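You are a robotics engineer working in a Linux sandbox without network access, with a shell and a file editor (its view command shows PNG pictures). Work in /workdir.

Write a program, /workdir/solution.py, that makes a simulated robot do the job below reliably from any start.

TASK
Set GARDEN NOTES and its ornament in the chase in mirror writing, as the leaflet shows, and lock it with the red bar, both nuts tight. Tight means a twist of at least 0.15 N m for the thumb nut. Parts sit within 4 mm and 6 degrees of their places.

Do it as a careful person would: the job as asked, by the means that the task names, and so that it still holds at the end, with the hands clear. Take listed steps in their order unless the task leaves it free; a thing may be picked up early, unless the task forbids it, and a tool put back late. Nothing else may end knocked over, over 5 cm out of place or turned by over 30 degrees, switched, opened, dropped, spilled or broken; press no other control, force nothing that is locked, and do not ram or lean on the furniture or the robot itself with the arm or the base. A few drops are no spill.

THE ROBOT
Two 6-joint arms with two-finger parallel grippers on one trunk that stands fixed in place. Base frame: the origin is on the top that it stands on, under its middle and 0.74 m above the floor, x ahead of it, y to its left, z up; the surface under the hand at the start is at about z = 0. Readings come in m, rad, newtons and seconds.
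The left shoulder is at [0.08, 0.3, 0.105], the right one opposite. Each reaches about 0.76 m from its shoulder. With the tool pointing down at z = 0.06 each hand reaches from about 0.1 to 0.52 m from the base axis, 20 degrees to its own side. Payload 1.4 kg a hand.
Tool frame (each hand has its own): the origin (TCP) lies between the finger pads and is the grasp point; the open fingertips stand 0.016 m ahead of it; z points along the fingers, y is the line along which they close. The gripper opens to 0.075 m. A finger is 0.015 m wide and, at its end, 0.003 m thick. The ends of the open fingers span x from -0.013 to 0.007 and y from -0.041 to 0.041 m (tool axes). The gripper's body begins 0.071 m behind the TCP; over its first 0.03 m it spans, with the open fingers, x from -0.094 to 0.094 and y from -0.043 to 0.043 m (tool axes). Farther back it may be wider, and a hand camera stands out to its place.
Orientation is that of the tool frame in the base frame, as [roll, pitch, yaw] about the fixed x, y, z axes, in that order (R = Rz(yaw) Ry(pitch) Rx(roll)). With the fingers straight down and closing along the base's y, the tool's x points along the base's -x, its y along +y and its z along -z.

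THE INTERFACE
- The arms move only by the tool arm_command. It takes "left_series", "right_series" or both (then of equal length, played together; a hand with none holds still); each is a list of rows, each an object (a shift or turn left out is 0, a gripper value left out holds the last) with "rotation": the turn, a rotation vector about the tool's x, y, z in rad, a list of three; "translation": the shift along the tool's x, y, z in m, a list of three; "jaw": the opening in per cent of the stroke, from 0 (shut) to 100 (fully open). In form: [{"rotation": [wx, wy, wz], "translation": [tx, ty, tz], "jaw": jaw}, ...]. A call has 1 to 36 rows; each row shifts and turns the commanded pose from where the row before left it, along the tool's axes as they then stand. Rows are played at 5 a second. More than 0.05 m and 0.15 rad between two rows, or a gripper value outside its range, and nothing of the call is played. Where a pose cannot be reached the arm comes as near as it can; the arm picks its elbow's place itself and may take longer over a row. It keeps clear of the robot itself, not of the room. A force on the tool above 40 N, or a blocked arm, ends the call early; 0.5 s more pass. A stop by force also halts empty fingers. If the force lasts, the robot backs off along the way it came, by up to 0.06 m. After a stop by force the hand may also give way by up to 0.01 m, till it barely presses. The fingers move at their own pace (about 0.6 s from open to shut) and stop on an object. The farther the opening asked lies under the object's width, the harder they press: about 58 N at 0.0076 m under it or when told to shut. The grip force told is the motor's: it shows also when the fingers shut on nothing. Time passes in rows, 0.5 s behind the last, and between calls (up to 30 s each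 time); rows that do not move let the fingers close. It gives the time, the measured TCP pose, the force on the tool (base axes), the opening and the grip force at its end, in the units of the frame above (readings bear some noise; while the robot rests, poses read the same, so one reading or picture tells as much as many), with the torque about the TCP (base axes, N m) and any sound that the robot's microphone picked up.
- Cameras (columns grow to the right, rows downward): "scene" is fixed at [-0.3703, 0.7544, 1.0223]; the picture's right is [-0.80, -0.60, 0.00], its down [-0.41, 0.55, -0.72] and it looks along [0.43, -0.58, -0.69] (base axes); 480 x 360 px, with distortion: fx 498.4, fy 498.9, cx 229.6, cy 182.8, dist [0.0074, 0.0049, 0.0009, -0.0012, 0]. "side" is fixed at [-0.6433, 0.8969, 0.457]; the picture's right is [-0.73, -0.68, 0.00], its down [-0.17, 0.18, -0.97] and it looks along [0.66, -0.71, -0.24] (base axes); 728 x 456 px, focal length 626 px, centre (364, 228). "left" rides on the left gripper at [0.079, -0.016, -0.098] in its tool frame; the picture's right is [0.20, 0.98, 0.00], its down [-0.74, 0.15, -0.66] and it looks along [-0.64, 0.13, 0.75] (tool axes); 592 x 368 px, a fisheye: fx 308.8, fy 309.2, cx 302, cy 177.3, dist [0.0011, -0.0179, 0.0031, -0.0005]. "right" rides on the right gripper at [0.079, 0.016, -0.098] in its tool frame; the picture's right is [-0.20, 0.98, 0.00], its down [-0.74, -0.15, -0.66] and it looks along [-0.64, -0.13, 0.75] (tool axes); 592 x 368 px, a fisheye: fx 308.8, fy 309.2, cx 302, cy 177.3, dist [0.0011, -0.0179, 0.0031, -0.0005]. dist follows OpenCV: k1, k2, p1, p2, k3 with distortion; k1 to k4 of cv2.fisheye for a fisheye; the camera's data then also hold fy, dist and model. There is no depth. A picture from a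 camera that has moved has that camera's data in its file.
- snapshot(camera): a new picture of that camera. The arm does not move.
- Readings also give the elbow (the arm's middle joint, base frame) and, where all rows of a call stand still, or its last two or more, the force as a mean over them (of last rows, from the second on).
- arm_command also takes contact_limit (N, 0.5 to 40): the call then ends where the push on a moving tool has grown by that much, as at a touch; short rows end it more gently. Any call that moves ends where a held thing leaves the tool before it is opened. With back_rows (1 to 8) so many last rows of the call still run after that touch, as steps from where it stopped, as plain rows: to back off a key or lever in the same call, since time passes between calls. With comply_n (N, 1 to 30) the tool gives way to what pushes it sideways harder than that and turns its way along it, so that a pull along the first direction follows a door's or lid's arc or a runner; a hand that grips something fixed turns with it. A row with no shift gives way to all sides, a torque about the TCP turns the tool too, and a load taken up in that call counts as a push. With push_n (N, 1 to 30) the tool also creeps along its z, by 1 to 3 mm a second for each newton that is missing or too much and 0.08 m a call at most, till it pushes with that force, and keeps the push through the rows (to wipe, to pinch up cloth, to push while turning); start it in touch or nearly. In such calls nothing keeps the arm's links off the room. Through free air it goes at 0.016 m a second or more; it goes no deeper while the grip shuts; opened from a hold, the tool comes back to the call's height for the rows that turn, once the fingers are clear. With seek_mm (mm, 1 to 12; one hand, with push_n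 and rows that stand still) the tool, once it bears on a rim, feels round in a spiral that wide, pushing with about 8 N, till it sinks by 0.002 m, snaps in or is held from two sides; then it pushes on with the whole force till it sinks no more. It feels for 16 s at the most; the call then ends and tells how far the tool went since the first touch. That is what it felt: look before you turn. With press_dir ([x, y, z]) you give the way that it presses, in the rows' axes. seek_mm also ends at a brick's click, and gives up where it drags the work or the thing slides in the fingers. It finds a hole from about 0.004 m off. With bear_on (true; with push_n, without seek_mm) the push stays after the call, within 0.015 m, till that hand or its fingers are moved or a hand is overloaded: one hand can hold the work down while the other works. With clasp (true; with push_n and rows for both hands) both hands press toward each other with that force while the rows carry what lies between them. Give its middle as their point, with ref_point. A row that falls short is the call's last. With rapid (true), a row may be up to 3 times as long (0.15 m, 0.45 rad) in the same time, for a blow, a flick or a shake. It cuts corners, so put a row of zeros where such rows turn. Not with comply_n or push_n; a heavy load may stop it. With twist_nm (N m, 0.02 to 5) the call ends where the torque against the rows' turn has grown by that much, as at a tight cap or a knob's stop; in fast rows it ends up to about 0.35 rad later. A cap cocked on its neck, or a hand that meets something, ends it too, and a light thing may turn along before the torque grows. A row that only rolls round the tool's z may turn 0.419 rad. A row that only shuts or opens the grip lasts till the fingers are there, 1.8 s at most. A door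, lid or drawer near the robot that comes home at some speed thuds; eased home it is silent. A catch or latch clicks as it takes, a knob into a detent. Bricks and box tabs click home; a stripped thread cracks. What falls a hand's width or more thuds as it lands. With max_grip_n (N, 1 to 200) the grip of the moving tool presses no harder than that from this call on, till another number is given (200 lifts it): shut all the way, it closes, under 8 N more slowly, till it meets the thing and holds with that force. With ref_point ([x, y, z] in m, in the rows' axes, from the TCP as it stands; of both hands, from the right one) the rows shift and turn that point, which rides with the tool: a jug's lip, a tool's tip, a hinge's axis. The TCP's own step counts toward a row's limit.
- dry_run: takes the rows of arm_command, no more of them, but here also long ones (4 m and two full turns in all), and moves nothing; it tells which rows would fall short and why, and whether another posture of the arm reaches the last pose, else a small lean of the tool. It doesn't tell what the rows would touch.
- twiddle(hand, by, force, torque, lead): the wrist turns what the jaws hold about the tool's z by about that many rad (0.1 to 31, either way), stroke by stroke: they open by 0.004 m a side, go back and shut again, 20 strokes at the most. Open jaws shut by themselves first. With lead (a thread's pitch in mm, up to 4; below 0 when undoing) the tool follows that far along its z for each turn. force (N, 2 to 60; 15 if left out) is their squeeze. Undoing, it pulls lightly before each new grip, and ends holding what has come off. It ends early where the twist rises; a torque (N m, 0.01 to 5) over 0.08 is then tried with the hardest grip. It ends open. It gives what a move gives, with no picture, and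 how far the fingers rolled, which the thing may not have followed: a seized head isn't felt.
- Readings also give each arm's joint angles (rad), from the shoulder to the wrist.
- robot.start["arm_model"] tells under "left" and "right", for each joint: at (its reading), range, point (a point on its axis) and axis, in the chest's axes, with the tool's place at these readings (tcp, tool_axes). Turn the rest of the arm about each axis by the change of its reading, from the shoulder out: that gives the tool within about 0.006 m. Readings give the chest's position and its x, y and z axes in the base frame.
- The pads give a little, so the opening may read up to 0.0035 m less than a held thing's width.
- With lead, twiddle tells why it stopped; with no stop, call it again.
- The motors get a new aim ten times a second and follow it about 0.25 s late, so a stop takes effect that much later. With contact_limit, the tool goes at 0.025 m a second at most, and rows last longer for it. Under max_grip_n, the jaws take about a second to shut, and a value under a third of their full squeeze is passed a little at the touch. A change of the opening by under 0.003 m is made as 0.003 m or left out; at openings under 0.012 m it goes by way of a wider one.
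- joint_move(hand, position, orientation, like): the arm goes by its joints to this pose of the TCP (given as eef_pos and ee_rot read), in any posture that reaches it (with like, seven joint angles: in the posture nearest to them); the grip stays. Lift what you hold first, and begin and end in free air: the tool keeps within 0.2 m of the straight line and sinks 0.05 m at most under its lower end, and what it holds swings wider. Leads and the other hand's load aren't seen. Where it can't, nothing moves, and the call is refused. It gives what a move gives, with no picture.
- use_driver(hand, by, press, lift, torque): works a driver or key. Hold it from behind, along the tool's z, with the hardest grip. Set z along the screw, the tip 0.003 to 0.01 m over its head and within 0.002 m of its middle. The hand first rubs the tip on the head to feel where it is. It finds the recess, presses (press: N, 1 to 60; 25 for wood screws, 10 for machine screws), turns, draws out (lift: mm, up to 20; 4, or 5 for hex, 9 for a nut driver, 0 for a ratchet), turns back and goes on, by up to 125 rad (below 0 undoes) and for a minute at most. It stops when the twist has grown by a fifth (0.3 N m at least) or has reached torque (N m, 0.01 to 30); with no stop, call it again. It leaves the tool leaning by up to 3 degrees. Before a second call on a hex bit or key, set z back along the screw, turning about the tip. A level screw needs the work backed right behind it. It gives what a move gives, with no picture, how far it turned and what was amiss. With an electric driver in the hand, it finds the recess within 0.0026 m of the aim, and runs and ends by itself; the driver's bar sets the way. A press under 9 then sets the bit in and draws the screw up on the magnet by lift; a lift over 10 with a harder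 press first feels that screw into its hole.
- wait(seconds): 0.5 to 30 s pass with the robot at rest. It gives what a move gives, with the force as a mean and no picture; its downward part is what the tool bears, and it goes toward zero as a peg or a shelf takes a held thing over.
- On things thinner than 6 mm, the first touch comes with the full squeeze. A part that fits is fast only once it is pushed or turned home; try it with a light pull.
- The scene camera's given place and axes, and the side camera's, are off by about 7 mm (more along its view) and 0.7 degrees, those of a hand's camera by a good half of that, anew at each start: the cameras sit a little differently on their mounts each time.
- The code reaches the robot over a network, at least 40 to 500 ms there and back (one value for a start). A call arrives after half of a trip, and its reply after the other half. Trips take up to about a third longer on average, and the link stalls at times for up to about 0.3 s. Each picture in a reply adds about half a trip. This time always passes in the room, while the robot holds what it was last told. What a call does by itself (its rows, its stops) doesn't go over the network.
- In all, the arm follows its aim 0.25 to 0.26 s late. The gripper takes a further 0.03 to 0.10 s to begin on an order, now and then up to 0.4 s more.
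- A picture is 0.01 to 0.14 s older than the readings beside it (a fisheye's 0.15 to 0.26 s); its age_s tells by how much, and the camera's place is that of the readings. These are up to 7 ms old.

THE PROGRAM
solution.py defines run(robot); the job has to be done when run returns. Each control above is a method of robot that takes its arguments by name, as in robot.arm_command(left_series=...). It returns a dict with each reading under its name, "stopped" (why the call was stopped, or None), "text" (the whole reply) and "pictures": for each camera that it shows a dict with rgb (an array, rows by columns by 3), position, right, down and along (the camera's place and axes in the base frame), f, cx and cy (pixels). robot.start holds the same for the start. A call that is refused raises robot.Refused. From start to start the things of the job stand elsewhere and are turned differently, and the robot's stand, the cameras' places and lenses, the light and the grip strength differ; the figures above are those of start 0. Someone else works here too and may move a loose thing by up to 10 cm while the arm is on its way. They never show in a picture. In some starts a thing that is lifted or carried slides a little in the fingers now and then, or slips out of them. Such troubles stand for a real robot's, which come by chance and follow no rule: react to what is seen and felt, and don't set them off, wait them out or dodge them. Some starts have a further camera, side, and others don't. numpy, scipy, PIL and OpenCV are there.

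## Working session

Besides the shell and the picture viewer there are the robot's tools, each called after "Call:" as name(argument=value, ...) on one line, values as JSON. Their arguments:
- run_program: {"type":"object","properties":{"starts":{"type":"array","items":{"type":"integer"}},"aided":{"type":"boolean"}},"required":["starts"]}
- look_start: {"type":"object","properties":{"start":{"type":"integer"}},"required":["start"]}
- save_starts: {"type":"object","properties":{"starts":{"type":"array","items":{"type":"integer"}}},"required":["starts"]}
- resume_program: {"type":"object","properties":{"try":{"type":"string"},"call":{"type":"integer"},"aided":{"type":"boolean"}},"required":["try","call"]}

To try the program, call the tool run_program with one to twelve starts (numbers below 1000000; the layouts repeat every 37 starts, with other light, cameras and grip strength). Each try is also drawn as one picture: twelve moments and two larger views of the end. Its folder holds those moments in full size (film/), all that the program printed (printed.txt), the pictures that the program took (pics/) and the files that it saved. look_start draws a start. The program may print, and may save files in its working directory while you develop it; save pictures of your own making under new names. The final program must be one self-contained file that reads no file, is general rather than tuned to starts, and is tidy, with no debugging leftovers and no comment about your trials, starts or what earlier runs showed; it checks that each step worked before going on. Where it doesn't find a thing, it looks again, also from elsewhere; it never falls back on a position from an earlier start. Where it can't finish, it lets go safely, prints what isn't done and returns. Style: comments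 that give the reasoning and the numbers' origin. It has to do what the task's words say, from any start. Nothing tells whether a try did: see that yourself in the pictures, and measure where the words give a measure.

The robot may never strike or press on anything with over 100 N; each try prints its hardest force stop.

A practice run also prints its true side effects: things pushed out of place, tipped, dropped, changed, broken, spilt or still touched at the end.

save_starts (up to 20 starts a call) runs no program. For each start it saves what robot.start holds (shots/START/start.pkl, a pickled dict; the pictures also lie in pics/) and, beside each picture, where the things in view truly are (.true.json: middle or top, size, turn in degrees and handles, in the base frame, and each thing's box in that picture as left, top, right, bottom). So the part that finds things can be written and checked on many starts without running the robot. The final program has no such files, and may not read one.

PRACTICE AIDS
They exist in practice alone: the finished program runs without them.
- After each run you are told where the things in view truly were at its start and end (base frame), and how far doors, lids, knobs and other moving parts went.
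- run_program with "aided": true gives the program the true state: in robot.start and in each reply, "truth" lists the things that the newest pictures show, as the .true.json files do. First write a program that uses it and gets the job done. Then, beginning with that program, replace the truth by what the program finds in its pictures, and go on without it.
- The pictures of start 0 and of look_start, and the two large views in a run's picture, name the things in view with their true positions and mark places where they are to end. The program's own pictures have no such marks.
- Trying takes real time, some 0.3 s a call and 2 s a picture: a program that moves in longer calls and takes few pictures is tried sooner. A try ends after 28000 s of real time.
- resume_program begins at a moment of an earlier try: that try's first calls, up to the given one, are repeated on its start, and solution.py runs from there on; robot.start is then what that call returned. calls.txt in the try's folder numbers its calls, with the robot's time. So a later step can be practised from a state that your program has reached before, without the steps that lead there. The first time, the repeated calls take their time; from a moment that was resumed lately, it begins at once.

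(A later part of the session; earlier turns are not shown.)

```bash
cd /workdir; cat src/a_head.py src/c_parts.py src/d_kin.py src/e_view.py
```

```text
"""Set GARDEN NOTES and its leaf in the chase in mirror writing and lock it with the red bar.

The hands lie centimetres and degrees from where they are read, while a row of type has 2 mm of play.
So every hand picture is matched against models of the parts, and one filter learns from it both where
the parts are and how each arm errs. The last millimetre is left to the walls and the neighbours.

Lengths are in m and angles in rad, except in tables marked mm. A pose is a 4 x 4 matrix.
"""
import functools
import itertools
from collections import namedtuple

import cv2
import numpy as np
from scipy.spatial.transform import Rotation

MM = 1e-3
DEG = np.pi / 180
X, Y, Z = range(3)


class Trouble(Exception):
    """A step has not worked."""


# ---------------------------------------------------------------- poses

def shift(x=0.0, y=0.0, z=0.0):
    pose = np.eye(4)
    pose[:3, 3] = x, y, z
    return pose


def turn(axis, angle):
    pose = np.eye(4)
    i, j = (axis + 1) % 3, (axis + 2) % 3
    pose[i, i] = pose[j, j] = np.cos(angle)
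    pose[j, i] = np.sin(angle)
    pose[i, j] = -pose[j, i]
    return pose


def pose_of(step):
    """The pose for a shift and a rotation vector."""
    pose = shift(*step[:3])
    pose[:3, :3] = cv2.Rodrigues(np.array(step[3:], float))[0]
    return pose


def step_of(pose):
    """The shift and the rotation vector of a pose."""
    return np.r_[pose[:3, 3], Rotation.from_matrix(pose[:3, :3]).as_rotvec()]


def inverse(pose):
    back = np.eye(4)
    back[:3, :3] = pose[:3, :3].T
    back[:3, 3] = -pose[:3, 3] @ pose[:3, :3]
    return back


def apply(pose, points):
    return points @ pose[:3, :3].T + pose[:3, 3]


def yaw_of(pose):
    return np.arctan2(pose[1, 0], pose[0, 0])


def wrap(angle, period=2 * np.pi):
    return (angle + period / 2) % period - period / 2


def length(vectors):
    return np.linalg.norm(vectors, axis=-1)


WIDTH = dict(N=32, E=20, D=26, R=24, A=30, G=27, leaf=35, S=21, T=23, O=29)
BLOCK_LENGTH, BLOCK_BODY, BLOCK_TOP = 34, 20.4, 23.3
STICK_LENGTH, STICK_WIDTH, STICK_TOP = 160, 21, 12.8
BAR_WIDTH, BAR_TOP, BAR_HOLE = 24, 9.8, 3.4
NUT_RADIUS, NUT_BOSS, NUT_TOP, NUT_HOLE = 11, 3.2, 12, 3.1
# The chase, from its middle: outer half sizes, inner faces of the side and head walls, where the side walls end.
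CHASE_X, CHASE_Y, SIDE, HEAD, WALL_END = 91, 85.2, 80.9, 75.1, -56
FLOOR, WALL_TOP = 7.6, 17.2
STUD_X, STUD_Y, STUD_RADIUS, STUD_TOP = 55, -69, 3, 26.6

TABLE, WOOD, INK, STICK, RED, BRASS, PLATE, WALL, HOLE, OTHER = range(10)

# Pictures are balanced so that the table is grey. For each pair of materials (inside an outline, outside it),
# the mix of R, G, B that is higher inside. Mixes of colour, not of brightness, are blind to shadows and gloss.
YELLOWER, BRIGHTER, REDDER = np.array([3, 0, -2.1]), np.array([0.5, 0.5, 0.5]), np.array([1, -1.8, 0.3])
CONTRAST = np.zeros((10, 10, 3))
CONTRAST[(INK, PLATE, WALL), TABLE] = CONTRAST[INK, (WOOD, STICK)] = -YELLOWER
CONTRAST[np.ix_((WOOD, STICK, BRASS), (PLATE, WALL))] = YELLOWER
CONTRAST[np.ix_((INK, WALL), (PLATE,))] = -BRIGHTER
CONTRAST[STICK, TABLE] = 3.3, -3.7, 0
CONTRAST[RED, (TABLE, PLATE)] = REDDER
CONTRAST[RED, STICK] = 0.5, -2.5, 1.5
CONTRAST[BRASS, TABLE] = 0.5, 0.8, -1.8
CONTRAST[BRASS, RED] = 0, 1.8, -1.5
CONTRAST[HOLE, (RED, BRASS)] = -1.5, 0, 0


def rectangle(x0, x1, y0, y1):
    return np.array([(x1, y1), (x0, y1), (x0, y0), (x1, y0)], float)


def circle(x, y, radius, corners=20):
    angles = np.arange(corners) * 2 * np.pi / corners
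    return np.c_[x + radius * np.cos(angles), y + radius * np.sin(angles)]


class Prism:
    """An upright solid of one material, given in mm, with a point every so often along its outline."""

    def __init__(self, loops, foot, top, material, spacing):
        self.loops, self.material = loops, material
        starts = np.vstack(loops)
        sides = np.vstack([np.roll(loop, -1, 0) for loop in loops]) - starts
        self.low, self.high = np.r_[starts.min(0), foot] * MM, np.r_[starts.max(0), top] * MM
        self.plan = None
        if len(starts) > 4:
            self.plan = np.zeros(np.ceil(np.ptp(starts, axis=0) * 5)[::-1].astype(int) + 2, np.uint8)
            cv2.fillPoly(self.plan, [np.int32((loop - starts.min(0)) * 80) for loop in loops], 1, shift=4)
        counts = np.ceil(length(sides) / spacing).astype(int)
        self.side = np.repeat(np.arange(len(starts)), counts)
        self.share = np.concatenate([(np.arange(n) + 0.5) / n for n in counts])
        self.outline = (starts[self.side] + sides[self.side] * self.share[:, None]) * MM
        self.tangent = (sides / length(sides)[:, None])[self.side]
        self.quarter = np.rint(np.arctan2(*self.tangent.T) / (np.pi / 2)) % 4

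    def silhouette(self, eye):
        """Outline points, tangents and quarters: at the foot where the side faces the eye, else at the top.

        The plate's side mirrors the table, so its foot does not show."""
        facing = ((eye[:2] - self.outline) * self.tangent[:, ::-1]) @ [1, -1] > 0
        height = np.where(facing, self.low[Z], self.high[Z])
        k = ~facing if self.material == PLATE else slice(None)
        return np.c_[self.outline, height][k], np.c_[self.tangent, 0 * height][k], self.quarter[k]

    def hit(self, eye, rays):
        """How far each ray runs till it meets the prism."""
        a, b = (self.low - eye) / rays, (self.high - eye) / rays
        enter, leave = np.minimum(a, b).max(1), np.maximum(a, b).min(1)
        reach = np.where((0 < enter) & (enter < leave), enter, np.inf)
        k = np.flatnonzero(reach < np.inf)
        if self.plan is not None and len(k):
            steps = np.linspace(enter[k], leave[k], 7).T
            cells = np.rint((eye[:2] + steps[..., None] * rays[k, None, :2] - self.low[:2]) * 5000).astype(int)
            reach[k] = np.where(self.plan[cells[..., 1], cells[..., 0]], steps, np.inf).min(1)
        return reach


def make_shapes():
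    shapes = {}
    for kind, width in WIDTH.items():
        loops = [np.array([p.split(",") for p in loop.split()], float) for loop in GLYPHS[kind].split("|")]
        body = rectangle(-width / 2, width / 2, -BLOCK_LENGTH / 2, BLOCK_LENGTH / 2)
        shapes[kind] = [Prism([body], 0, BLOCK_BODY, WOOD, 3), Prism(loops, BLOCK_BODY, BLOCK_TOP, INK, 1.5)]
    half = STICK_LENGTH / 2
    shapes["stick"] = [Prism([rectangle(-half, half, -STICK_WIDTH / 2, STICK_WIDTH / 2)], 0, STICK_TOP, STICK, 3)]
    shapes["bar"] = [Prism([rectangle(-half, half, -BAR_WIDTH / 2, BAR_WIDTH / 2)], 0, BAR_TOP, RED, 3)]
    shapes["bar"] += [Prism([circle(x, 0, BAR_HOLE, 12)], BAR_TOP, BAR_TOP + 0.01, HOLE, 3) for x in (-STUD_X, STUD_X)]
    shapes["nut"] = [Prism([circle(0, 0, NUT_RADIUS, 28)], NUT_BOSS, NUT_TOP, BRASS, 3),
                     Prism([circle(0, 0, NUT_HOLE, 12)], NUT_TOP, NUT_TOP + 0.01, HOLE, 3)]
    walls = [(-CHASE_X, -SIDE, WALL_END, CHASE_Y), (SIDE, CHASE_X, WALL_END, CHASE_Y), (-SIDE, SIDE, HEAD, CHASE_Y)]
    shapes["chase"] = [Prism([rectangle(-CHASE_X, CHASE_X, -CHASE_Y, CHASE_Y)], 0, FLOOR, PLATE, 4)]
    shapes["chase"] += [Prism([rectangle(*wall)], FLOOR, WALL_TOP, WALL, 4) for wall in walls]
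    return shapes


SHAPES = make_shapes()
LONG = {"stick", "bar", "chase"}
# The turn after which a part is the same again.
PERIOD = {kind: np.pi if kind in ("N", "O", "stick", "bar") else 2 * np.pi for kind in SHAPES}
PERIOD["nut"] = DEG


# ---------------------------------------------------------------- the arms (from robot.start["arm_model"])

AXES = Z, Y, Y, Y, X, Z
LINKS = [shift(0.02, 0, 0), shift(0, 0, 0.264), shift(-0.06, 0, 0.245), shift(0, 0, 0.074), shift(),
         shift(0.044, 0, 0.1663)]
# The elbow is kept from stretching out (0.24), where it would hardly move the hand any more.
LOWEST = np.array([-2.58, -1.535, 0.5, -1.535, -1.535, -2.059])
HIGHEST = np.array([2.58, 2.059, 3.054, 1.535, 1.535, 2.059])
DOWN = turn(Y, np.pi)

# A finger as cross-sections (mm, fitted to its outline in the hand pictures): z, x from and to, y from and to,
# with y counted from the pad.
FINGER = np.array([[16, 0.2, 5.3, 0.3, 0.3], [15.6, -4.5, 6.7, 0.2, 2.7], [1.8, -16.7, 6.7, 0.1, 5.1],
                   [-12, -29.3, 6.8, 0.9, 7.5], [-21.7, -38, 7, 1.5, 11.4], [-43.7, -57.6, 7, 2.8, 20.6],
                   [-54, -56.6, 7, 2.4, 24.8]]) * MM
TIP = 0.016
STROKE = 0.075


def chain(joints):
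    """The frames of the six joints and of the tool, from the arm's foot."""
    frames = [np.eye(4)]
    for axis, angle, link in zip(AXES, joints, LINKS):
        frames.append(frames[-1] @ turn(axis, angle) @ link)
    return frames


def solve_joints(tool):
    """The joint angles for a tool pose from the arm's foot, elbow up, limits aside."""
    wrist = tool[:3, 3] - tool[:3, :3] @ LINKS[5][:3, 3]
    heading = np.arctan2(wrist[Y], wrist[X])
    m = turn(Z, -heading) @ tool
    pitch = np.arctan2(m[0, 2], m[2, 2]) % (2 * np.pi)
    out = np.hypot(wrist[X], wrist[Y]) - LINKS[0][X, 3] - LINKS[3][Z, 3] * np.sin(pitch)
    up = wrist[Z] - LINKS[3][Z, 3] * np.cos(pitch)
    upper, fore, crook = LINKS[1][Z, 3], length(LINKS[2][:3, 3]), np.arctan2(-LINKS[2][X, 3], LINKS[2][Z, 3])
    cosine = max(-1, min(1, (out ** 2 + up ** 2 - upper ** 2 - fore ** 2) / (2 * upper * fore)))
    bend = np.arccos(cosine)
    shoulder = np.arctan2(out, up) - np.arctan2(fore * np.sin(bend), upper + fore * cosine)
    return np.array([heading, shoulder, bend + crook, pitch - shoulder - bend - crook,
                     -np.arcsin(np.clip(m[1, 2], -1, 1)), np.arctan2(m[1, 0], m[1, 1])])


def leeway(joints):
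    """How far each joint is from its nearer limit."""
    return np.minimum(joints - LOWEST, HIGHEST - joints)


def weight_torques(frames):
    """The torques of the links' weights; rough masses will do, as each joint's give is learnt."""
    points = np.array([frame[:3, 3] for frame in frames])
    middles, masses = (points[1:-1] + points[2:]) / 2, np.array([1.5, 1.0, 0.5, 0.4, 0.75])
    torques = np.zeros(6)
    for j in range(1, 6):
        lever = masses[j - 1:] @ (middles[j - 1:] - points[j])
        torques[j] = 9.81 * (lever[X] * frames[j][Y, AXES[j]] - lever[Y] * frames[j][X, AXES[j]])
    return torques


def finger_corners(width):
    """Both fingers' cross-sections in the tool frame: finger, section, corner, xyz."""
    z, x0, x1, y0, y1 = FINGER.T
    return np.array([np.stack([np.c_[x, side * (width / 2 + y), z] for x, y in ((x0, y0), (x1, y0), (x1, y1), (x0, y1))], 1)
                     for side in (-1, 1)])


class ArmModel:
    """Where an arm's hand truly is, for what its motors read."""

    # The errors and how large each may be. The task gives 2 to 6 degrees and some millimetres in all. The slack is
    # what the rest can't explain, and holds only near the posture where it was seen. Blur shifts edges (pixels).
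    OFFSET, GIVE, FOOT, TOOL, SLACK, BLUR = slice(0, 6), slice(6, 12), slice(12, 18), slice(18, 24), slice(24, 30), 30
    SPREAD = np.r_[[0.02] * 3, [0.04] * 3, [0.005] * 3, [0.02] * 3, [0.01] * 5, 0.001,
                   [0.002] * 3, [0.007] * 3, [0.001] * 3, [0.005] * 3, 0.2]

    def __init__(self, name):
        self.name, self.sign = name, 1 if name == "right" else -1
        self.foot = shift(0.06, -0.3 * self.sign, 0.105)
        self.errors = np.zeros(len(self.SPREAD))
        # The camera's nominal place and axes, as the task gives them; the fingers' outline corrects them.
        along = np.array([-0.643, -0.133 * self.sign, 0.754])
        right = np.array([-0.203 * self.sign, 0.979, 0])
        self.mount = shift(0.0787, 0.0162 * self.sign, -0.0981)
        self.mount[:3, :3] = Rotation.from_matrix(np.c_[right, np.cross(along, right), along]).as_matrix()
        self.joints, self.width, self.seen_at = np.zeros(6), STROKE, np.zeros(6)

    def read(self, reply):
        angles = reply[self.name + "_joint angles"]
        self.joints = np.array([self.sign * angles[0], angles[1], angles[3], angles[4],
                                self.sign * (angles[5] - np.pi / 2), self.sign * angles[6]])
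        self.width = reply[self.name + "_gripper_width"]

    def nudge(self, step):
        self.errors = self.errors + step

    def tool_at(self, joints, errors=None):
        e = self.errors if errors is None else errors
        true = joints + e[self.OFFSET] + e[self.GIVE] * weight_torques(chain(joints))
        return self.foot @ pose_of(e[self.FOOT]) @ chain(true)[-1] @ pose_of(e[self.TOOL] + e[self.SLACK])

    def joints_for(self, tool):
        """What the motors must read for a true tool pose."""
        e = self.errors
        true = solve_joints(inverse(self.foot @ pose_of(e[self.FOOT])) @ tool @ inverse(pose_of(e[self.TOOL] + e[self.SLACK])))
        joints = true - e[self.OFFSET]
        return joints - e[self.GIVE] * weight_torques(chain(joints))

    @property
    def pose(self):
        return self.tool_at(self.joints)

    def sensitivity(self):
        """How the tool moves, in its own frame, with each error."""
        back = inverse(self.pose)
        return np.array([step_of(back @ self.tool_at(self.joints, self.errors + 1e-5 * e)) * 1e5
                         for e in np.eye(len(self.errors))]).T

    def balls(self, joints):
        """The arm as balls (x, y, z, radius): foot, links, the gripper's body, camera and fingers."""
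        points = np.array([frame[:3, 3] for frame in chain(joints + self.errors[self.OFFSET])]) + self.foot[:3, 3]
        links = [np.linspace(a, b, 6) for a, b in ((points[0] * [1, 1, 0.2], points[1]), points[1:3], points[2:4])]
        hand = np.array([(-44, 0, -166, 45), (-44, 0, -115, 45), (-60, 0, -85, 45), (0, 0, -85, 45), (50, 0, -95, 40),
                         (85, 16 * self.sign, -110, 30), (-25, 30, -50, 35), (-25, -30, -50, 35), (-5, 0, -15, 30)]) * MM
        return np.vstack([np.c_[np.vstack(links), np.full(18, 0.05)],
                          np.c_[apply(self.tool_at(joints), hand[:, :3]), hand[:, 3]]])


# ---------------------------------------------------------------- pictures

# Blur lets the brighter side of an edge grow, by about this many pixels into the dark faces of the type.
INK_BLUR = 0.35


class View:
    """One picture of a hand's camera."""

    def __init__(self, picture):
        self.focal, self.centre = np.array([picture["f"], picture["fy"]]), np.array([picture["cx"], picture["cy"]])
        self.distortion = np.r_[np.array(picture["dist"])[::-1], 1]
        # The table's colour is the commonest near that of pale wood; dividing by it removes the colour cast.
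        rgb = picture["rgb"].astype(np.float32)
        colours = rgb[::4, ::4].reshape(-1, 3) + 1
        colours = colours[colours[:, 1] > 50]
        ratios, table = colours / colours[:, 1:2], np.array([1.21, 1, 0.72])
        for window in (0.1, 0.05, 0.04):
            near = np.abs(ratios - table).max(1) < window
            if near.sum() > 300:
                table = np.median(ratios[near], 0)
        self.rgb = rgb / table.astype(np.float32)
        self.hidden = np.zeros(rgb.shape[:2], np.uint8)
        self.camera = np.eye(4)
        self.blurred = {}

    def project(self, points):
        """Pixels of points in the camera's frame, by the fisheye model."""
        off_axis = np.hypot(points[..., X], points[..., Y]) + 1e-12
        angle = np.arctan2(off_axis, points[..., Z])
        bent = angle * np.polyval(self.distortion, np.minimum(angle, 1.4) ** 2)
        return self.centre + self.focal * points[..., :2] * (bent / off_axis)[..., None]

    def rays(self, pixels):
        flat = (pixels - self.centre) / self.focal
        angle = bent = length(flat) + 1e-12
        for _ in range(4):
            angle = bent / np.polyval(self.distortion, angle ** 2)
        return np.concatenate([flat * (np.sin(angle) / bent)[..., None], np.cos(angle)[..., None]], -1)

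    def slopes(self, points, normals):
        """Pixels that the points move along the normals for each metre along the camera's axes."""
        here = self.project(points)
        return np.stack([((self.project(points + 1e-6 * e) - here) * normals).sum(1) for e in np.eye(3)], 1) * 1e6

    def edge_pixels(self, points, tangents):
        """Pixels and outward normals of outline points in the camera's frame."""
        pixels = self.project(points)
        along = self.project(points + 1e-5 * tangents) - pixels
        return pixels, along[:, ::-1] * [-1, 1] / (length(along)[:, None] + 1e-12)

    @staticmethod
    def pick(image, pixels, outside=0):
        pixels = np.float32(pixels)
        values = cv2.remap(image, pixels.reshape(len(pixels), -1, 2), None, cv2.INTER_LINEAR, borderValue=[outside] * 3)
        return values.reshape(pixels.shape[:-1] + image.shape[2:])

    def finger_mask(self, mount, width, scale=1):
        mask = np.zeros(np.array(self.hidden.shape) * scale, np.uint8)
        for sections in finger_corners(width):
            for near, far in zip(sections, sections[1:]):
                rings = np.linspace(near, far, 3)
                rings = np.concatenate([rings, (rings + np.roll(rings, 1, 1)) / 2], 1)
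                pixels = (self.project(apply(inverse(mount), rings)) + 0.5) * scale - 0.5
                for half in (pixels[:2], pixels[1:]):
                    cv2.fillConvexPoly(mask, cv2.convexHull(np.int32(half.reshape(-1, 2) * 8)), 1, shift=3)
        return mask

    def hide_robot(self, arm, arms=()):
        """Mark the fingers, the gripper's body (the lowest rows), the arms and the lens's dark corners."""
        hidden = self.finger_mask(arm.mount, arm.width)
        rows, columns = np.indices(hidden.shape)
        hidden[(rows > 300) | (np.hypot(columns - self.centre[0], rows - self.centre[1]) > 295)] = 1
        for other in arms:
            balls = other.balls(other.joints)[:12 if other is arm else None]
            for point, radius in zip(apply(inverse(arm.pose @ arm.mount), balls[:, :3]), balls[:, 3]):
                if point[Z] > 0:
                    size = self.focal[0] * np.arcsin(min(radius / length(point), 1))
                    cv2.circle(hidden, tuple(int(v) for v in self.project(point)), int(size), 1, -1)
        self.hidden = cv2.dilate(hidden, np.ones((7, 7), np.uint8))

    def shows(self, points, camera):
        """The pixels of a grid of points, and which of them show well from this camera pose.

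        Beyond 55 degrees from the vertical parts hide too much of themselves, and beyond 0.42 m they are too small."""
        pixels, rays = self.project(apply(inverse(camera), points)), points - camera[:3, 3]
        near = length(rays) < np.minimum(0.42, -rays[..., Z] / np.cos(55 * DEG))
        return pixels, near & (self.pick(self.hidden, pixels, 1) == 0)

    def find_edges(self, pixels, normals, contrasts, reach):
        """Along each normal, within reach pixels: the offset of the best drop in contrast, and its steepness."""
        blur = max(0.6, reach / 8)
        if blur not in self.blurred:
            self.blurred[blur] = cv2.GaussianBlur(self.rgb, (0, 0), blur)
        step = max(0.5, reach / 12)
        offsets = np.arange(-reach - 2 * step, reach + 2.01 * step, step)
        colours = self.pick(self.blurred[blur], pixels[:, None] + normals[:, None] * offsets[:, None])
        profile = (colours * contrasts[:, None]).sum(-1) / (colours.mean((1, 2))[:, None] + 10)
        drop = (profile[:, :-2] - profile[:, 2:]) / (2 * step) * max(1, blur)
        before, peak, after, offsets = drop[:, :-2], drop[:, 1:-1], drop[:, 2:], offsets[2:-2]
        steep = np.where((peak >= before) & (peak >= after), peak, 0)
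        best = np.arange(len(pixels)), (steep * np.exp(-0.5 * (offsets / reach) ** 2)).argmax(1)
        fine = 0.5 * (before - after)[best] / np.minimum((before - 2 * peak + after)[best], -1e-9)
        return offsets[best[1]] + step * np.clip(fine, -0.5, 0.5), steep[best]


def edge_weights(offsets, steepness, reach):
    """Faint edges count less (a clear one drops by 0.12 a pixel), and so do those far from the model."""
    return np.clip(steepness / 0.12, 0, 1) / np.hypot(1, offsets / max(reach / 3, 0.7)) / max(1, reach / 2)


def fit_mount(arm, views):
    """Correct the camera's place on the hand from the outline of the open fingers."""
    corners = finger_corners(STROKE)[:, :-1]
    starts = np.vstack([corners[:, :-1].reshape(-1, 3), corners[:, 0].reshape(-1, 3)])
    ends = np.vstack([corners[:, 1:].reshape(-1, 3), np.roll(corners[:, 0], 1, 1).reshape(-1, 3)])
    counts = np.ceil(length(ends - starts) / 0.0015).astype(int)
    points = np.vstack([a + np.outer(np.arange(n) + 0.5, b - a) / n for a, b, n in zip(starts, ends, counts) if n])
    tangents = np.repeat(ends - starts, counts, 0)
    spread, total, agree = np.r_[[0.0035] * 3, [0.005] * 3], np.zeros(6), 0
    for reach in (24, 24, 16, 12, 8, 5, 3, 2, 2):
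        seen = apply(inverse(arm.mount), points)
        pixels, normals = views[0].edge_pixels(seen, tangents @ arm.mount[:3, :3])
        mask = views[0].finger_mask(arm.mount, STROKE, 4)
        covered = {d: View.pick(mask, (pixels + d * normals + 0.5) * 4 - 0.5) > 0 for d in (-3, -1, 1, 3)}
        k = (covered[1] != covered[-1]) & ~(covered[3] & covered[-3]) & (pixels[:, 1] < 300)
        seen, pixels, normals = seen[k], pixels[k], normals[k] * np.where(covered[1][k], -1, 1)[:, None]
        slopes = views[0].slopes(seen, normals)
        rows = np.tile(-np.c_[slopes, np.cross(seen, slopes)], (len(views), 1))
        darker = np.tile([-1.2, -0.3, 0.5], (len(seen), 1))
        offsets, steepness = np.hstack([view.find_edges(pixels, normals, darker, reach) for view in views])
        weights = edge_weights(offsets, steepness, reach)
        rows *= weights[:, None]
        step = np.linalg.solve(rows.T @ rows + np.diag(spread ** -2), rows.T @ (offsets * weights) - total / spread ** 2)
        arm.mount, total = arm.mount @ pose_of(step), total + step
        agree = np.mean((np.abs(offsets) < 0.7) & (steepness > 0.05))
    return agree
```

```bash
cd /workdir; cat src/f_world.py src/g_find.py
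```

```text
# ---------------------------------------------------------------- tracking

def lying(place, angle):
    """The uncertainty of a part that lies flat."""
    return np.array([place, place, 0.0002, 0.003, 0.003, angle])


def sliding(place, angle):
    """The uncertainty that a push along the table adds."""
    return np.array([place, place, 0, 0, 0, angle])


class Thing:
    """A part, with its pose in the frame of what carries it: the table (None), the chase or a hand."""

    def __init__(self, kind, local, parent=None):
        self.kind, self.local, self.parent = kind, local, parent
        self.shown, self.support = 0, 0.0
        self.seen_from = []
        self.outline = sum(len(prism.outline) for prism in SHAPES[kind] if prism.material != WOOD)

    @property
    def pose(self):
        return self.local if self.parent is None else self.parent.pose @ self.local

    def nudge(self, step):
        self.local = self.local @ pose_of(step)

    @property
    def confirmed(self):
        """Did the last picture show enough of its outline, and where the model has it?"""
        return self.shown >= 12 and self.support > 0.5

    @property
    def sure(self):
        """Seen from two places 4 cm apart; a part in one of the leaflet's drawings would not keep its place."""
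        return len(self.seen_from) > 1 and length(np.ptp(self.seen_from, axis=0)) > 0.04


def carry_over(pose):
    """Turns a small step of a frame into the step of another frame that is fixed to it at this pose."""
    back = pose[:3, :3].T
    return np.block([[back, back @ np.cross(pose[:3, 3], np.eye(3))], [np.zeros((3, 3)), back]])


def cast(things, poses, rays):
    """For rays from the camera, with the things' poses in its frame: reach, material and index of what is met."""
    reach, material, owner = np.full(len(rays), np.inf), np.full(len(rays), TABLE), np.full(len(rays), -1)
    for index, (thing, pose) in enumerate(zip(things, poses)):
        eye, local = inverse(pose)[:3, 3], rays @ pose[:3, :3] + 1e-12
        size = length(SHAPES[thing.kind][0].high) + 0.003
        k = np.flatnonzero(eye @ eye - (local @ eye) ** 2 < size ** 2)
        for prism in SHAPES[thing.kind] if len(k) else ():
            met = prism.hit(eye, local[k])
            nearer = met < reach[k]
            reach[k[nearer]], material[k[nearer]], owner[k[nearer]] = met[nearer], prism.material, index
    return reach, material, owner


class Edges:
    """The points of the things' outlines that a picture should show, and what it shows there."""

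    def __init__(self, view, things, poses, reach, blur=INK_BLUR):
        rows = []
        for index, (thing, pose) in enumerate(zip(things, poses)):
            for prism in SHAPES[thing.kind]:
                points, tangents, quarters = prism.silhouette(inverse(pose)[:3, 3])
                labels = np.tile((index, prism.material), (len(points), 1))
                rows.append(np.c_[apply(pose, points), tangents @ pose[:3, :3].T, labels, quarters])
        rows = np.vstack(rows)
        pixels, normals = view.edge_pixels(rows[:, :3], rows[:, 3:6])
        k = np.flatnonzero(View.pick(view.hidden, pixels[:, None] + [[-3], [3]] * normals[:, None], 1).max(1) == 0)
        probes = np.vstack([pixels[k] + d * normals[k] for d in (-1.5, 1.5)])
        depth, material, met = (a.reshape(2, -1) for a in cast(things, poses, view.rays(probes)))
        owner, inside, quarter = rows[k, 6:].astype(int).T
        contrasts = CONTRAST[inside, material[1]]
        clear = (met[0] == owner) & (material[0] == inside) & contrasts.any(1) & (depth.min(0) > length(rows[k, :3]) - 0.015)
        k = k[clear]
        self.points, self.pixels, self.normals = rows[k, :3], pixels[k], normals[k]
        self.owner, self.quarter, self.inky = owner[clear], quarter[clear], inside[clear] == INK
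        self.offsets = self.steepness = np.zeros(0)
        if len(k):
            self.offsets, self.steepness = view.find_edges(self.pixels, self.normals, contrasts[clear], reach)
        self.offsets = self.offsets + blur * self.inky
        self.weights = edge_weights(self.offsets, self.steepness, reach)
        self.slopes = view.slopes(self.points, self.normals)

    def support(self, index):
        """How well a thing's outline is found, from 0 to 1: in all, and on each of its sides that shows.

        An edge may be 1.2 pixels off, or 0.6 mm where that is more."""
        own = self.owner == index
        allowed = np.maximum(1.2, 0.0006 * length(self.slopes[own]))
        fit = np.exp(-(self.offsets[own] / allowed) ** 2) * np.clip(self.steepness[own] / 0.06, 0, 1)
        sides = {q: fit[self.quarter[own] == q].mean() for q in range(4) if np.sum(self.quarter[own] == q) >= 4}
        return (fit.mean() if sides else 0.0), sides


class World:
    """A Kalman filter over both arms' errors and all parts' poses."""

    def __init__(self, arms):
        self.arms, self.things = list(arms), []
        self.covariance = np.diag(np.concatenate([arm.SPREAD for arm in arms]) ** 2)

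    def span(self, node):
        size = len(ArmModel.SPREAD)
        if node in self.arms:
            return np.arange(size) + size * self.arms.index(node)
        return np.arange(6) + size * len(self.arms) + 6 * self.things.index(node)

    def add(self, thing, spread):
        self.things.append(thing)
        self.covariance = np.pad(self.covariance, (0, 6))
        self.loosen(thing, spread)

    def remove(self, thing):
        span = self.span(thing)
        self.covariance = np.delete(np.delete(self.covariance, span, 0), span, 1)
        self.things.remove(thing)

    def loosen(self, thing, spread):
        span = self.span(thing)
        self.covariance[span, span] += np.square(spread)

    def put(self, thing, parent, local, spread):
        """The thing now rides on parent, and only this is known of its pose."""
        self.remove(thing)
        thing.parent, thing.local = parent, local
        self.add(thing, spread)

    def age_slack(self, arm):
        """The slack is forgotten over about 0.3 rad of joint travel, and in part by any move."""
        kept = 0.9 * np.exp(-length(arm.joints - arm.seen_at) / 0.3)
        span = self.span(arm)[arm.SLACK]
        arm.errors[arm.SLACK] *= kept
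        self.covariance[span] *= kept
        self.covariance[:, span] *= kept
        self.covariance[span, span] += (1 - kept ** 2) * arm.SPREAD[arm.SLACK] ** 2
        arm.seen_at = arm.joints

    def poses_in(self, arm):
        back = inverse(arm.pose @ arm.mount)
        return [back @ thing.pose for thing in self.things]

    def rows(self, arm, sensitivity, poses, points, slopes, owner):
        """How the pixel measures of points on the things change with the filter's state."""
        rows = np.zeros((len(points), len(self.covariance)))
        for index in np.unique(owner):
            k, thing = np.flatnonzero(owner == index), self.things[index]
            local = slopes[k] @ poses[index][:3, :3]
            own = np.c_[local, np.cross(apply(inverse(poses[index]), points[k]), local)]
            rows[np.ix_(k, self.span(thing))] = own
            if thing.parent in self.things:
                rows[np.ix_(k, self.span(thing.parent))] = own @ carry_over(thing.local)
            if thing.parent is not arm:
                rows[np.ix_(k, self.span(arm))] = -own @ carry_over(arm.mount @ poses[index]) @ sensitivity
        return rows

    def update(self, arm, view, reaches, sightings=()):
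        """Fit arm and things to the picture's edges, from coarse to fine. Sightings (thing, point on it, pixel)
        only lead the fit near enough to begin."""
        if not self.things:
            return
        sensitivity, prior = arm.sensitivity(), np.linalg.inv(self.covariance)
        total, blur = np.zeros(len(prior)), self.span(arm)[arm.BLUR]

        def solve(rows, offsets, weights):
            rows = rows * weights[:, None]
            information = prior + rows.T @ rows
            step = np.linalg.solve(information, rows.T @ (offsets * weights) - prior @ total)
            total[:] += step
            for node in self.arms + self.things:
                node.nudge(step[self.span(node)])
            return information

        for tolerance in (30, 10, 4, 2) if sightings else ():
            poses = self.poses_in(arm)
            owner = np.repeat([self.things.index(thing) for thing, _, _ in sightings], 2)
            points = np.array([apply(poses[i], point) for i, (_, point, _) in zip(owner[::2], sightings)])
            offsets = np.array([pixel for _, _, pixel in sightings]) - view.project(points)
            points = np.repeat(points, 2, 0)
            slopes = view.slopes(points, np.tile(np.eye(2), (len(sightings), 1)))
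            solve(self.rows(arm, sensitivity, poses, points, slopes, owner), offsets.ravel(),
                  np.repeat(1 / np.hypot(1, length(offsets) / tolerance), 2))
        information = prior
        for last, reach in zip([False] * len(reaches) + [True], [*reaches, 2]):
            poses = self.poses_in(arm)
            edges = Edges(view, self.things, poses, reach, INK_BLUR - arm.errors[arm.BLUR])
            for index, thing in enumerate(self.things if reach == 2 else ()):
                thing.shown, (thing.support, sides) = np.sum(edges.owner == index), edges.support(index)
                ends = [sides[q] for q in (0, 2) if q in sides]
                if ends and thing.kind in ("stick", "bar"):
                    # Misplaced lengthwise, it would still fit along its long sides.
                    thing.support = min(thing.support, 0.2 + 2 * max(ends))
                if last and not thing.confirmed:
                    edges.weights[edges.owner == index] = 0
            rows = self.rows(arm, sensitivity, poses, edges.points, edges.slopes, edges.owner)
            rows[:, blur] = edges.inky
            information = solve(rows, edges.offsets, edges.weights)
        covariance = np.linalg.inv(information)
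        self.covariance = (covariance + covariance.T) / 2
        # Errors of the models are the same along an edge, so no picture may settle a part for good.
        view.camera = arm.pose @ arm.mount
        for thing in self.things:
            if thing.confirmed:
                self.loosen(thing, sliding(0.0002, 0.0002 / length(SHAPES[thing.kind][0].high)))
                thing.seen_from.append(view.camera[:3, 3])


# ---------------------------------------------------------------- finding

def stencils(kind, cell, count, size):
    """Top views of a part at count turns, size mm wide, with cell mm to a pixel."""
    shade = {INK: 1, STICK: 1, RED: 1, PLATE: 0.6, WALL: -1, HOLE: kind == "nut"}
    cells, found = int(size / cell) // 2 * 2 + 1, []
    for angle in np.arange(count) * PERIOD[kind] / count:
        image = np.zeros((cells * 4, cells * 4), np.float32)
        for prism in SHAPES[kind]:
            loops = [loop @ turn(Z, angle)[:2, :2].T * 4 / cell + cells * 2 - 0.5 for loop in prism.loops]
            cv2.fillPoly(image, [np.int32(loop * 8) for loop in loops], float(shade.get(prism.material, 0)), shift=3)
        image = cv2.GaussianBlur(cv2.resize(image, (cells, cells), interpolation=cv2.INTER_AREA), (0, 0), 0.6)
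        # Long parts are cut out with a margin of 12 mm, so that their neighbours don't count.
        x, y, wide, high = cv2.boundingRect(np.uint8(np.abs(image) > 0.3))
        x, y = (max(0, min(a, cells - a - b) - int(12 / cell)) for a, b in ((x, wide), (y, high)))
        found.append((kind, angle, image[y:cells - y, x:cells - x]))
    return found


def inkiness(r, g, b):
    """Wood and table are yellow, ink is not, even where it shines. Only what lies near wood counts."""
    yellow, window = r - 0.7 * b, np.ones((13, 13), np.uint8)
    around = cv2.morphologyEx(yellow, cv2.MORPH_CLOSE, window)
    wood = cv2.blur((r - b) / (r + b + 6), (2, 2)) > 0.1
    return (around - yellow) / (np.abs(around) + 12) * cv2.dilate(np.uint8(wood), window, iterations=2)


def redness(r, g, b):
    return (r - g) / (r + g + 6)


def hollowness(r, g, b):
    """Brass loses its colour where it shines, so a nut is found by its dark hole."""
    around = cv2.morphologyEx(g, cv2.MORPH_CLOSE, np.ones((11, 11), np.uint8))
    return (around - g) / (around + 12)


def coolness(r, g, b):
    return np.clip((b - r) / (b + r + 6) / 0.12, 0, 1) * np.clip(2 * g / np.median(g) - 1.5, -0.6, 0.5)


# For each family: height and cell (mm) of the top view, the measure, its range on the part, the least correlation,
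# the least share in view, and the stencils.
FAMILIES = [
    (22, 1.5, inkiness, (0.2, 1), 0.75, 0.97, [s for k in WIDTH for s in stencils(k, 1.5, round(PERIOD[k] / DEG / 10), 44)]),
    (6, 2.5, redness, (0.06, 0.21), 0.65, 0.85, stencils("stick", 2.5, 45, 185)),
    (5, 2.5, redness, (0.23, 1), 0.65, 0.75, stencils("bar", 2.5, 45, 185)),
    (NUT_TOP, 1, hollowness, (0.25, 1), 0.75, 0.97, stencils("nut", 1, 1, 17)),
    (10, 4, coolness, (0.1, 1), 0.7, 0.6, stencils("chase", 4, 60, 280)),
]


def top_view(view, height, cell, reach=0.3):
    """The picture laid on a level plane round the camera: colours, where they count, and the first cell's place."""
    eye = view.camera[:3, 3]
    steps = np.arange(-reach, reach, cell)
    points = np.stack([*np.meshgrid(steps + eye[X], steps + eye[Y]), np.full((len(steps),) * 2, height)], -1)
    pixels, good = view.shows(points, view.camera)
    x, y, wide, high = cv2.boundingRect(np.uint8(good))
    window = slice(y, y + max(high, 1)), slice(x, x + max(wide, 1))
    return View.pick(view.rgb, pixels[window]), good[window], points[y, x]


def try_out(view, kind, pose):
    """Fit a lone part to the picture: the share of its outline that is found (the worst side counts
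    half), and its pose."""
    thing, spread = Thing(kind, inverse(view.camera) @ pose), np.array([0.005, 0.005, 0.01, 0.04, 0.04, 0.15])
    total = np.zeros(6)
    for reach in (8, 5, 3, 2, 2):
        edges = Edges(view, [thing], [thing.local], reach)
        slopes = edges.slopes @ thing.local[:3, :3]
        rows = np.c_[slopes, np.cross(apply(inverse(thing.local), edges.points), slopes)] * edges.weights[:, None]
        step = np.linalg.solve(rows.T @ rows + np.diag(spread ** -2),
                               rows.T @ (edges.offsets * edges.weights) - total / spread ** 2)
        thing.nudge(step)
        total += step
    support, sides = edges.support(0)
    return (support + min(sides.values())) / 2 if len(sides) == 4 else 0.0, view.camera @ thing.local


def sight(view, kinds):
    """The parts in the picture that are of these kinds or their families: (kind, pose, share of outline found)."""
    found = []
    for height, cell, measure, (least, most), alike, in_view, family in FAMILIES:
        if not any(kind in kinds for kind, _, _ in family):
            continue
        colours, good, origin = top_view(view, height * MM, cell * MM)
        if good.sum() < 100:
            continue
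        colours[~good] = np.median(colours[good, 1])
        image = np.float32(measure(*cv2.split(colours)) * good)
        # A faint grain keeps the correlation from finding shapes in blank areas.
        grainy = image + np.float32(np.indices(image.shape).sum(0) % 2 * least / 3)
        best = np.zeros(image.shape, np.float32)
        for _, _, stencil in family:
            padded = np.pad(grainy, [(n // 2, n // 2) for n in stencil.shape])
            best = np.maximum(best, cv2.matchTemplate(padded, stencil, cv2.TM_CCOEFF_NORMED))
        apart = np.ones((min(family[0][2].shape),) * 2, np.uint8)
        for peak in np.argwhere((best > alike) & (best == cv2.dilate(best, apart)))[:, ::-1]:
            guesses = []
            for kind, angle, stencil in family:
                patch = cv2.getRectSubPix(grainy, np.add(stencil.shape[::-1], 4), peak.astype(float))
                _, likeness, _, corner = cv2.minMaxLoc(cv2.matchTemplate(patch, stencil, cv2.TM_CCOEFF_NORMED))
                guesses.append((likeness, kind, angle, peak + corner - 2, stencil))
            guesses.sort(key=lambda guess: -guess[0])
            cells = np.argwhere(guesses[0][4] > 0.55)[:, ::-1] + peak - np.array(guesses[0][4].shape[::-1]) // 2
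            values, shown = View.pick(image, cells), View.pick(np.uint8(good), cells) > 0
            if shown.mean() < in_view or not least < np.median(values[shown]) < most:
                continue
            # D, G and O, or S and the leaf either way up, correlate much alike; their outlines tell them apart.
            tried = []
            for likeness, kind, angle, middle, _ in guesses:
                new = all(kind != k or abs(wrap(angle - yaw_of(p), PERIOD[k])) > 40 * DEG for k, p, _ in tried)
                if new and len(tried) < 4 and likeness > guesses[0][0] - 0.1:
                    share, pose = try_out(view, kind, shift(*(origin[:2] + middle * cell * MM)) @ turn(Z, angle))
                    tried.append((kind, pose, share))
            found += [entry for entry in sorted(tried, key=lambda entry: entry[2])[-1:] if entry[2] > 0.5]
    return found
```

```bash
cd /workdir; cat src/h_move.py src/i_look.py
```

```text
# ---------------------------------------------------------------- moving

# How far each joint rests from its aim through friction, as its readings show.
DEAD_BAND = np.array([2.5, 6, 5, 9.5, 6.5, 10]) * 1e-3


def line(start, end, pace):
    """Poses from start to end in steps of at most pace, and of 3.5 rad for each metre of it."""
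    step = step_of(inverse(start) @ end)
    count = int(max(length(step[:3]), length(step[3:]) / 3.5) / pace) + 1
    return [start @ pose_of(step * (i + 1) / count) for i in range(count)]


def raised(pose, height):
    return shift(z=height) @ pose


class Arm(ArmModel):
    """Moves a hand to true poses."""

    def __init__(self, name, robot):
        super().__init__(name)
        self.robot, self.reply, self.held, self.grip = robot, robot.start, None, None
        self.read(robot.start)
        self.aim, self.trim = self.motor_pose(self.joints), np.zeros(6)

    def motor_pose(self, joints):
        return self.foot @ chain(joints)[-1]

    def reset_aim(self):
        """Rows count from the commanded pose, which is not known at the start or after a stop; so set it anew."""
        self.aim = self.motor_pose(self.joints)
        try:
            self.read(self.robot.joint_move(hand=self.name, position=self.aim[:3, 3].tolist(),
                                            orientation=Rotation.from_matrix(self.aim[:3, :3]).as_euler("xyz").tolist(),
                                            like=list(self.reply[self.name + "_joint angles"])))
        except self.robot.Refused as refusal:
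            print("The aim could not be set anew:", refusal)

    def play(self, aims=(), jaw=None, rest=0, **options):
        """Send the motors through these poses, one to a row. True if they stopped early, as the options ask."""
        aims = list(aims)
        aims += [aims[-1] if aims else self.aim] * rest
        for first in range(0, len(aims), 36):
            rows = []
            for aim in aims[first:first + 36]:
                step = step_of(inverse(self.aim) @ aim)
                rows.append({"translation": step[:3].tolist(), "rotation": step[3:].tolist()})
                self.aim = aim
            if jaw is not None:
                rows[0]["jaw"] = float(np.clip(jaw / STROKE * 100, 0, 100))
            self.reply = self.robot.arm_command(**{self.name + "_series": rows}, **options)
            self.read(self.reply)
            stopped = self.reply["stopped"]
            if stopped or "push_n" in options:
                self.reset_aim()
            if self.held and not self.holds(self.grip):
                raise Trouble(f"the {self.held.kind} has slipped")
            if stopped and not options:
                raise Trouble(stopped)
            if stopped:
                return True
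        return False

    def holds(self, grip):
        """The pads give by up to 3.5 mm."""
        return -0.004 < self.width - grip.span < 0.002

    def aims_for(self, postures, pace):
        aims = [self.aim]
        for joints in postures:
            aims += line(aims[-1], self.motor_pose(joints + self.trim), pace)
        return aims[1:]

    def reach(self, tool):
        joints = self.joints_for(tool)
        if leeway(joints).min() < -0.01:
            raise Trouble(f"the {self.name} hand can't reach there")
        return joints

    def glide(self, *tools, pace=0.02, **options):
        """Go straight from one true pose to the next."""
        return self.play(self.aims_for(map(self.reach, tools), pace), **options)

    def shake(self, tool, strength=1.8):
        """Go there and shake the joints ever less, so that friction leaves them near their aims."""
        joints = self.reach(tool)
        shakes = [joints + DEAD_BAND * size * (-1) ** i for i, size in enumerate(np.linspace(strength, 0.8, 6))]
        self.play(self.aims_for([joints, *shakes, joints], 0.02))

    def settle(self, tool, within=0.0015, tries=4):
        """In free air: the joints stick about 1 mm off at random, so shake again till the hand is near enough."""
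        for _ in range(tries):
            self.shake(tool)
            error = length((self.pose - tool)[:3, 3] * [1, 1, 0.7])
            if error < 0.006:
                self.trim = 0.9 * self.trim + 0.3 * (self.reach(tool) - self.joints)
            if error < within:
                return
        if error > 0.005:
            raise Trouble(f"the {self.name} hand stays {error / MM:.0f} mm short")

    def lower(self, tool):
        """Go down gently, each joint aimed ahead by what friction holds it back.

        Friction alone can stop the move once; what stops it twice is in the way."""
        for limit in (7, 10):
            joints = self.reach(tool)
            ahead = np.clip((joints - self.joints) / 2, -DEAD_BAND, DEAD_BAND)
            stopped = self.play(self.aims_for([self.joints + ahead, joints + ahead], 0.005), contact_limit=limit)
            if not stopped or (self.pose - tool)[Z, 3] < 0.0025:
                return
        raise Trouble(f"something is in the way, {(self.pose - tool)[Z, 3] / MM:.0f} mm too high")

    def rise(self, height):
        """Go straight up, as far as the joints allow."""
        joints = np.clip(self.joints_for(raised(self.pose, height)), LOWEST, HIGHEST)
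        self.play(self.aims_for([joints], 0.012), rest=1)

    def arc(self, tool, dip):
        """Postures on a way round the arm's foot to this pose, drawn in by dip, with what it holds kept level."""
        ends = []
        for pose in (self.pose, tool):
            x, y, z = pose[:3, 3] - self.foot[:3, 3]
            heading, yaw = np.arctan2(y, x), np.arctan2(-pose[0, 1], pose[1, 1])
            lean = step_of(turn(Z, -yaw) @ pose @ DOWN)[3:]
            ends.append(np.r_[np.hypot(x, y), heading, z, wrap(yaw - heading), lean])
        change = np.abs(ends[1] - ends[0])
        count = int(max(change[0] + 2 * dip + 0.3 * change[1], change[2], (change[1] + change[3]) / 3.5) / 0.035) + 3
        postures = []
        for share in np.linspace(0, 1, count + 1)[1:]:
            radius, heading, z, roll, *lean = ends[0] + (ends[1] - ends[0]) * share
            radius -= min(dip * min(1, 3.5 * share, 3.5 - 3.5 * share), max(0, radius - 0.2))
            pose = self.foot @ turn(Z, heading) @ shift(radius, 0, z) @ turn(Z, roll) @ pose_of([0, 0, 0, *lean]) @ DOWN
            postures.append(np.clip(self.joints_for(pose), LOWEST + 0.02, HIGHEST - 0.02))
        return postures


# ---------------------------------------------------------------- looking

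# The table within the arms' reach, as a map with a cell for each centimetre.
CELL, CORNER = 0.01, np.array([-0.1, -0.9])
GRID = np.stack([*np.meshgrid(CORNER[X] + CELL * np.arange(90), CORNER[Y] + CELL * np.arange(180)), np.zeros((180, 90))], -1)


def disc(radius):
    return cv2.getStructuringElement(cv2.MORPH_ELLIPSE, (2 * round(radius / CELL) + 1,) * 2)


def well_within(shown, cell=CELL):
    """Where the middle of a small part, and of a long one, may lie for a picture to show enough of it."""
    return np.array([cv2.erode(np.uint8(shown), disc(radius * CELL / cell)) for radius in (0.02, 0.06)]) > 0


def on_map(image, points, outside=0):
    return View.pick(image, (points[..., :2] - CORNER) / CELL, outside)


def footprint(kind, margin=0.0):
    x, y = SHAPES[kind][0].high[:2] + margin
    return np.c_[rectangle(-x, x, -y, y), np.zeros(4)]


def crown(kind):
    return np.array([0, 0, SHAPES[kind][-1].high[Z]])


class Scene(World):
    """The tracked world, and how pictures add parts to it and take them out."""

    def __init__(self, robot):
        super().__init__([Arm(name, robot) for name in ("right", "left")])
        self.robot, self.views, self.fixed = robot, {}, []
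        # Where parts have lain, where the table is seen to be bare (above 0) or not, and what is worth a look
        # for a small part and for a long one.
        self.used, self.bare = np.zeros(GRID.shape[:2], np.uint8), np.zeros(GRID.shape[:2], np.float32)
        self.interest = np.zeros((2, *GRID.shape[:2]))

    def of_kind(self, kind):
        return [thing for thing in self.things if thing.kind == kind]

    def loose(self):
        return [t for t in self.things if t.kind != "chase" and t not in self.fixed and t.parent not in self.arms]

    def mind(self, place, radius, weight):
        self.interest = np.maximum(self.interest, weight * (length(GRID[..., :2] - place[:2]) < radius))

    def lose(self, thing):
        """It is not where it was; it can have been moved by 10 cm."""
        self.mind(thing.pose[:3, 3], 0.13, 3)
        self.remove(thing)

    def snapshot(self, arm):
        return View(self.robot.snapshot(camera=arm.name)["pictures"][arm.name])

    def look(self, arm, search=(), reaches=(6, 4, 2)):
        """Take a picture and track; search it for these kinds, and for any that are not where they were."""
        view = self.views[arm] = self.snapshot(arm)
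        self.age_slack(arm)
        view.hide_robot(arm, self.arms)
        view.camera = arm.pose @ arm.mount
        self.absorb(arm, view, sight(view, search), reaches)
        gone = [t for t in self.loose() if t.shown > 0.6 * t.outline and t.support < 0.33
                and view.shows(t.pose[None, None, :3, 3], view.camera)[1].all()]
        for thing in gone:
            self.lose(thing)
        if gone:
            self.absorb(arm, view, sight(view, {thing.kind for thing in gone}), reaches)
        self.chart(arm, view)
        return view

    def chart(self, arm, view):
        """Enter in the maps what the picture shows."""
        pixels, good = view.shows(GRID, view.camera)
        self.interest[well_within(good)] *= 0.3
        covered = np.zeros(good.shape, np.uint8)
        covered[good] = cast(self.things, self.poses_in(arm), view.rays(pixels[good]))[2] >= 0
        good &= cv2.dilate(covered, disc(CELL)) == 0
        r, g, b = cv2.split(View.pick(cv2.blur(view.rgb, (3, 3)), pixels))
        plain = (np.abs(r - b) < 0.11 * (r + b)) & (np.abs(r - g) < 0.05 * (r + g))
        self.bare = np.clip(self.bare + np.float32(good * (2 * plain - 1)), -2, 2)
        for thing in self.things:
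            if thing.sure and thing.parent is None:
                corners = (apply(thing.pose, footprint(thing.kind))[:, :2] - CORNER) / CELL
                cv2.fillConvexPoly(self.used, np.int32(np.rint(corners)), 1)

    def pair_up(self, arm, view, sighted):
        """Which known thing is each sighted part? All pairs must agree on how far the arm errs."""
        poses, sensitivity, pairs = self.poses_in(arm), arm.sensitivity(), []
        for number, (kind, pose, _) in enumerate(sighted):
            pixel = view.project(apply(inverse(view.camera) @ pose, crown(kind)))
            for thing in self.of_kind(kind):
                index = self.things.index(thing)
                points = np.tile(apply(poses[index], crown(kind)), (2, 1))
                rows = self.rows(arm, sensitivity, poses, points, view.slopes(points, np.eye(2)), np.full(2, index))
                near = length(pixel - view.project(points[0])) < 12 + 3 * np.sqrt(np.trace(rows @ self.covariance @ rows.T))
                if near and abs(wrap(yaw_of(thing.pose) - yaw_of(pose), min(PERIOD[kind], np.pi))) < 15 * DEG:
                    pairs.append((number, thing, pixel, (on_plane(view, pixel, thing) - thing.pose[:3, 3])[:2]))
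        groups = [([pair for pair in pairs if length(pair[3] - off) < 0.022], length(off)) for *_, off in pairs]
        return max(groups, key=lambda group: len(group[0]) - group[1], default=[[]])[0]

    def absorb(self, arm, view, sighted, reaches):
        """Update from a picture, and take in the sighted parts that are new."""
        pairs, first = self.pair_up(arm, view, sighted), view.camera
        self.update(arm, view, reaches, [(thing, crown(thing.kind), pixel) for _, thing, pixel, _ in pairs])
        new = []
        for kind, pose, share in sighted:
            pose = view.camera @ inverse(first) @ pose
            pixel = view.project(apply(inverse(view.camera) @ pose, crown(kind)))
            thing = Thing(kind, turn(Z, yaw_of(pose)))
            thing.local[:2, 3] = on_plane(view, pixel, thing)[:2]
            if share > 0.58 and self.admit(thing, pixel, share, view):
                new.append((thing, crown(kind), pixel))
        if new:
            self.update(arm, view, reaches, new)
        for thing, _, _ in new:
            if not thing.confirmed:
                self.remove(thing)

    def admit(self, thing, pixel, share, view):
        """Add a sighted part, unless a known one at its place fits the picture as well."""
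        if thing.kind == "chase" and self.of_kind("chase"):
            return False
        rivals = [t for t in self.things if "chase" not in (t.kind, thing.kind)
                  and length((on_plane(view, pixel, t) - t.pose[:3, 3])[:2]) < 0.016]
        for rival in rivals:
            if rival not in self.loose() or rival.confirmed and try_out(view, rival.kind, rival.pose)[0] > share - 0.05:
                return False
        for rival in rivals:
            self.remove(rival)
        for chase in self.of_kind("chase"):
            # What lies within the chase's outline lies on its floor.
            raised_thing = Thing(thing.kind, shift(z=FLOOR * MM))
            local = inverse(chase.pose) @ shift(*on_plane(view, pixel, raised_thing)[:2]) @ turn(Z, yaw_of(thing.pose))
            if np.all(np.abs(local[:2, 3]) < np.array([SIDE, CHASE_Y]) * MM):
                thing.parent, thing.local = chase, shift(*local[:2, 3], FLOOR * MM) @ turn(Z, yaw_of(local))
        self.add(thing, lying(0.03, 0.1))
        return True


def on_plane(view, pixel, thing):
    """Where a pixel's ray meets the level of the thing's top."""
    eye, ray = view.camera[:3, 3], view.camera[:3, :3] @ view.rays(pixel)
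    return eye + ray * (apply(thing.pose, crown(thing.kind))[Z] - eye[Z]) / ray[Z]
```

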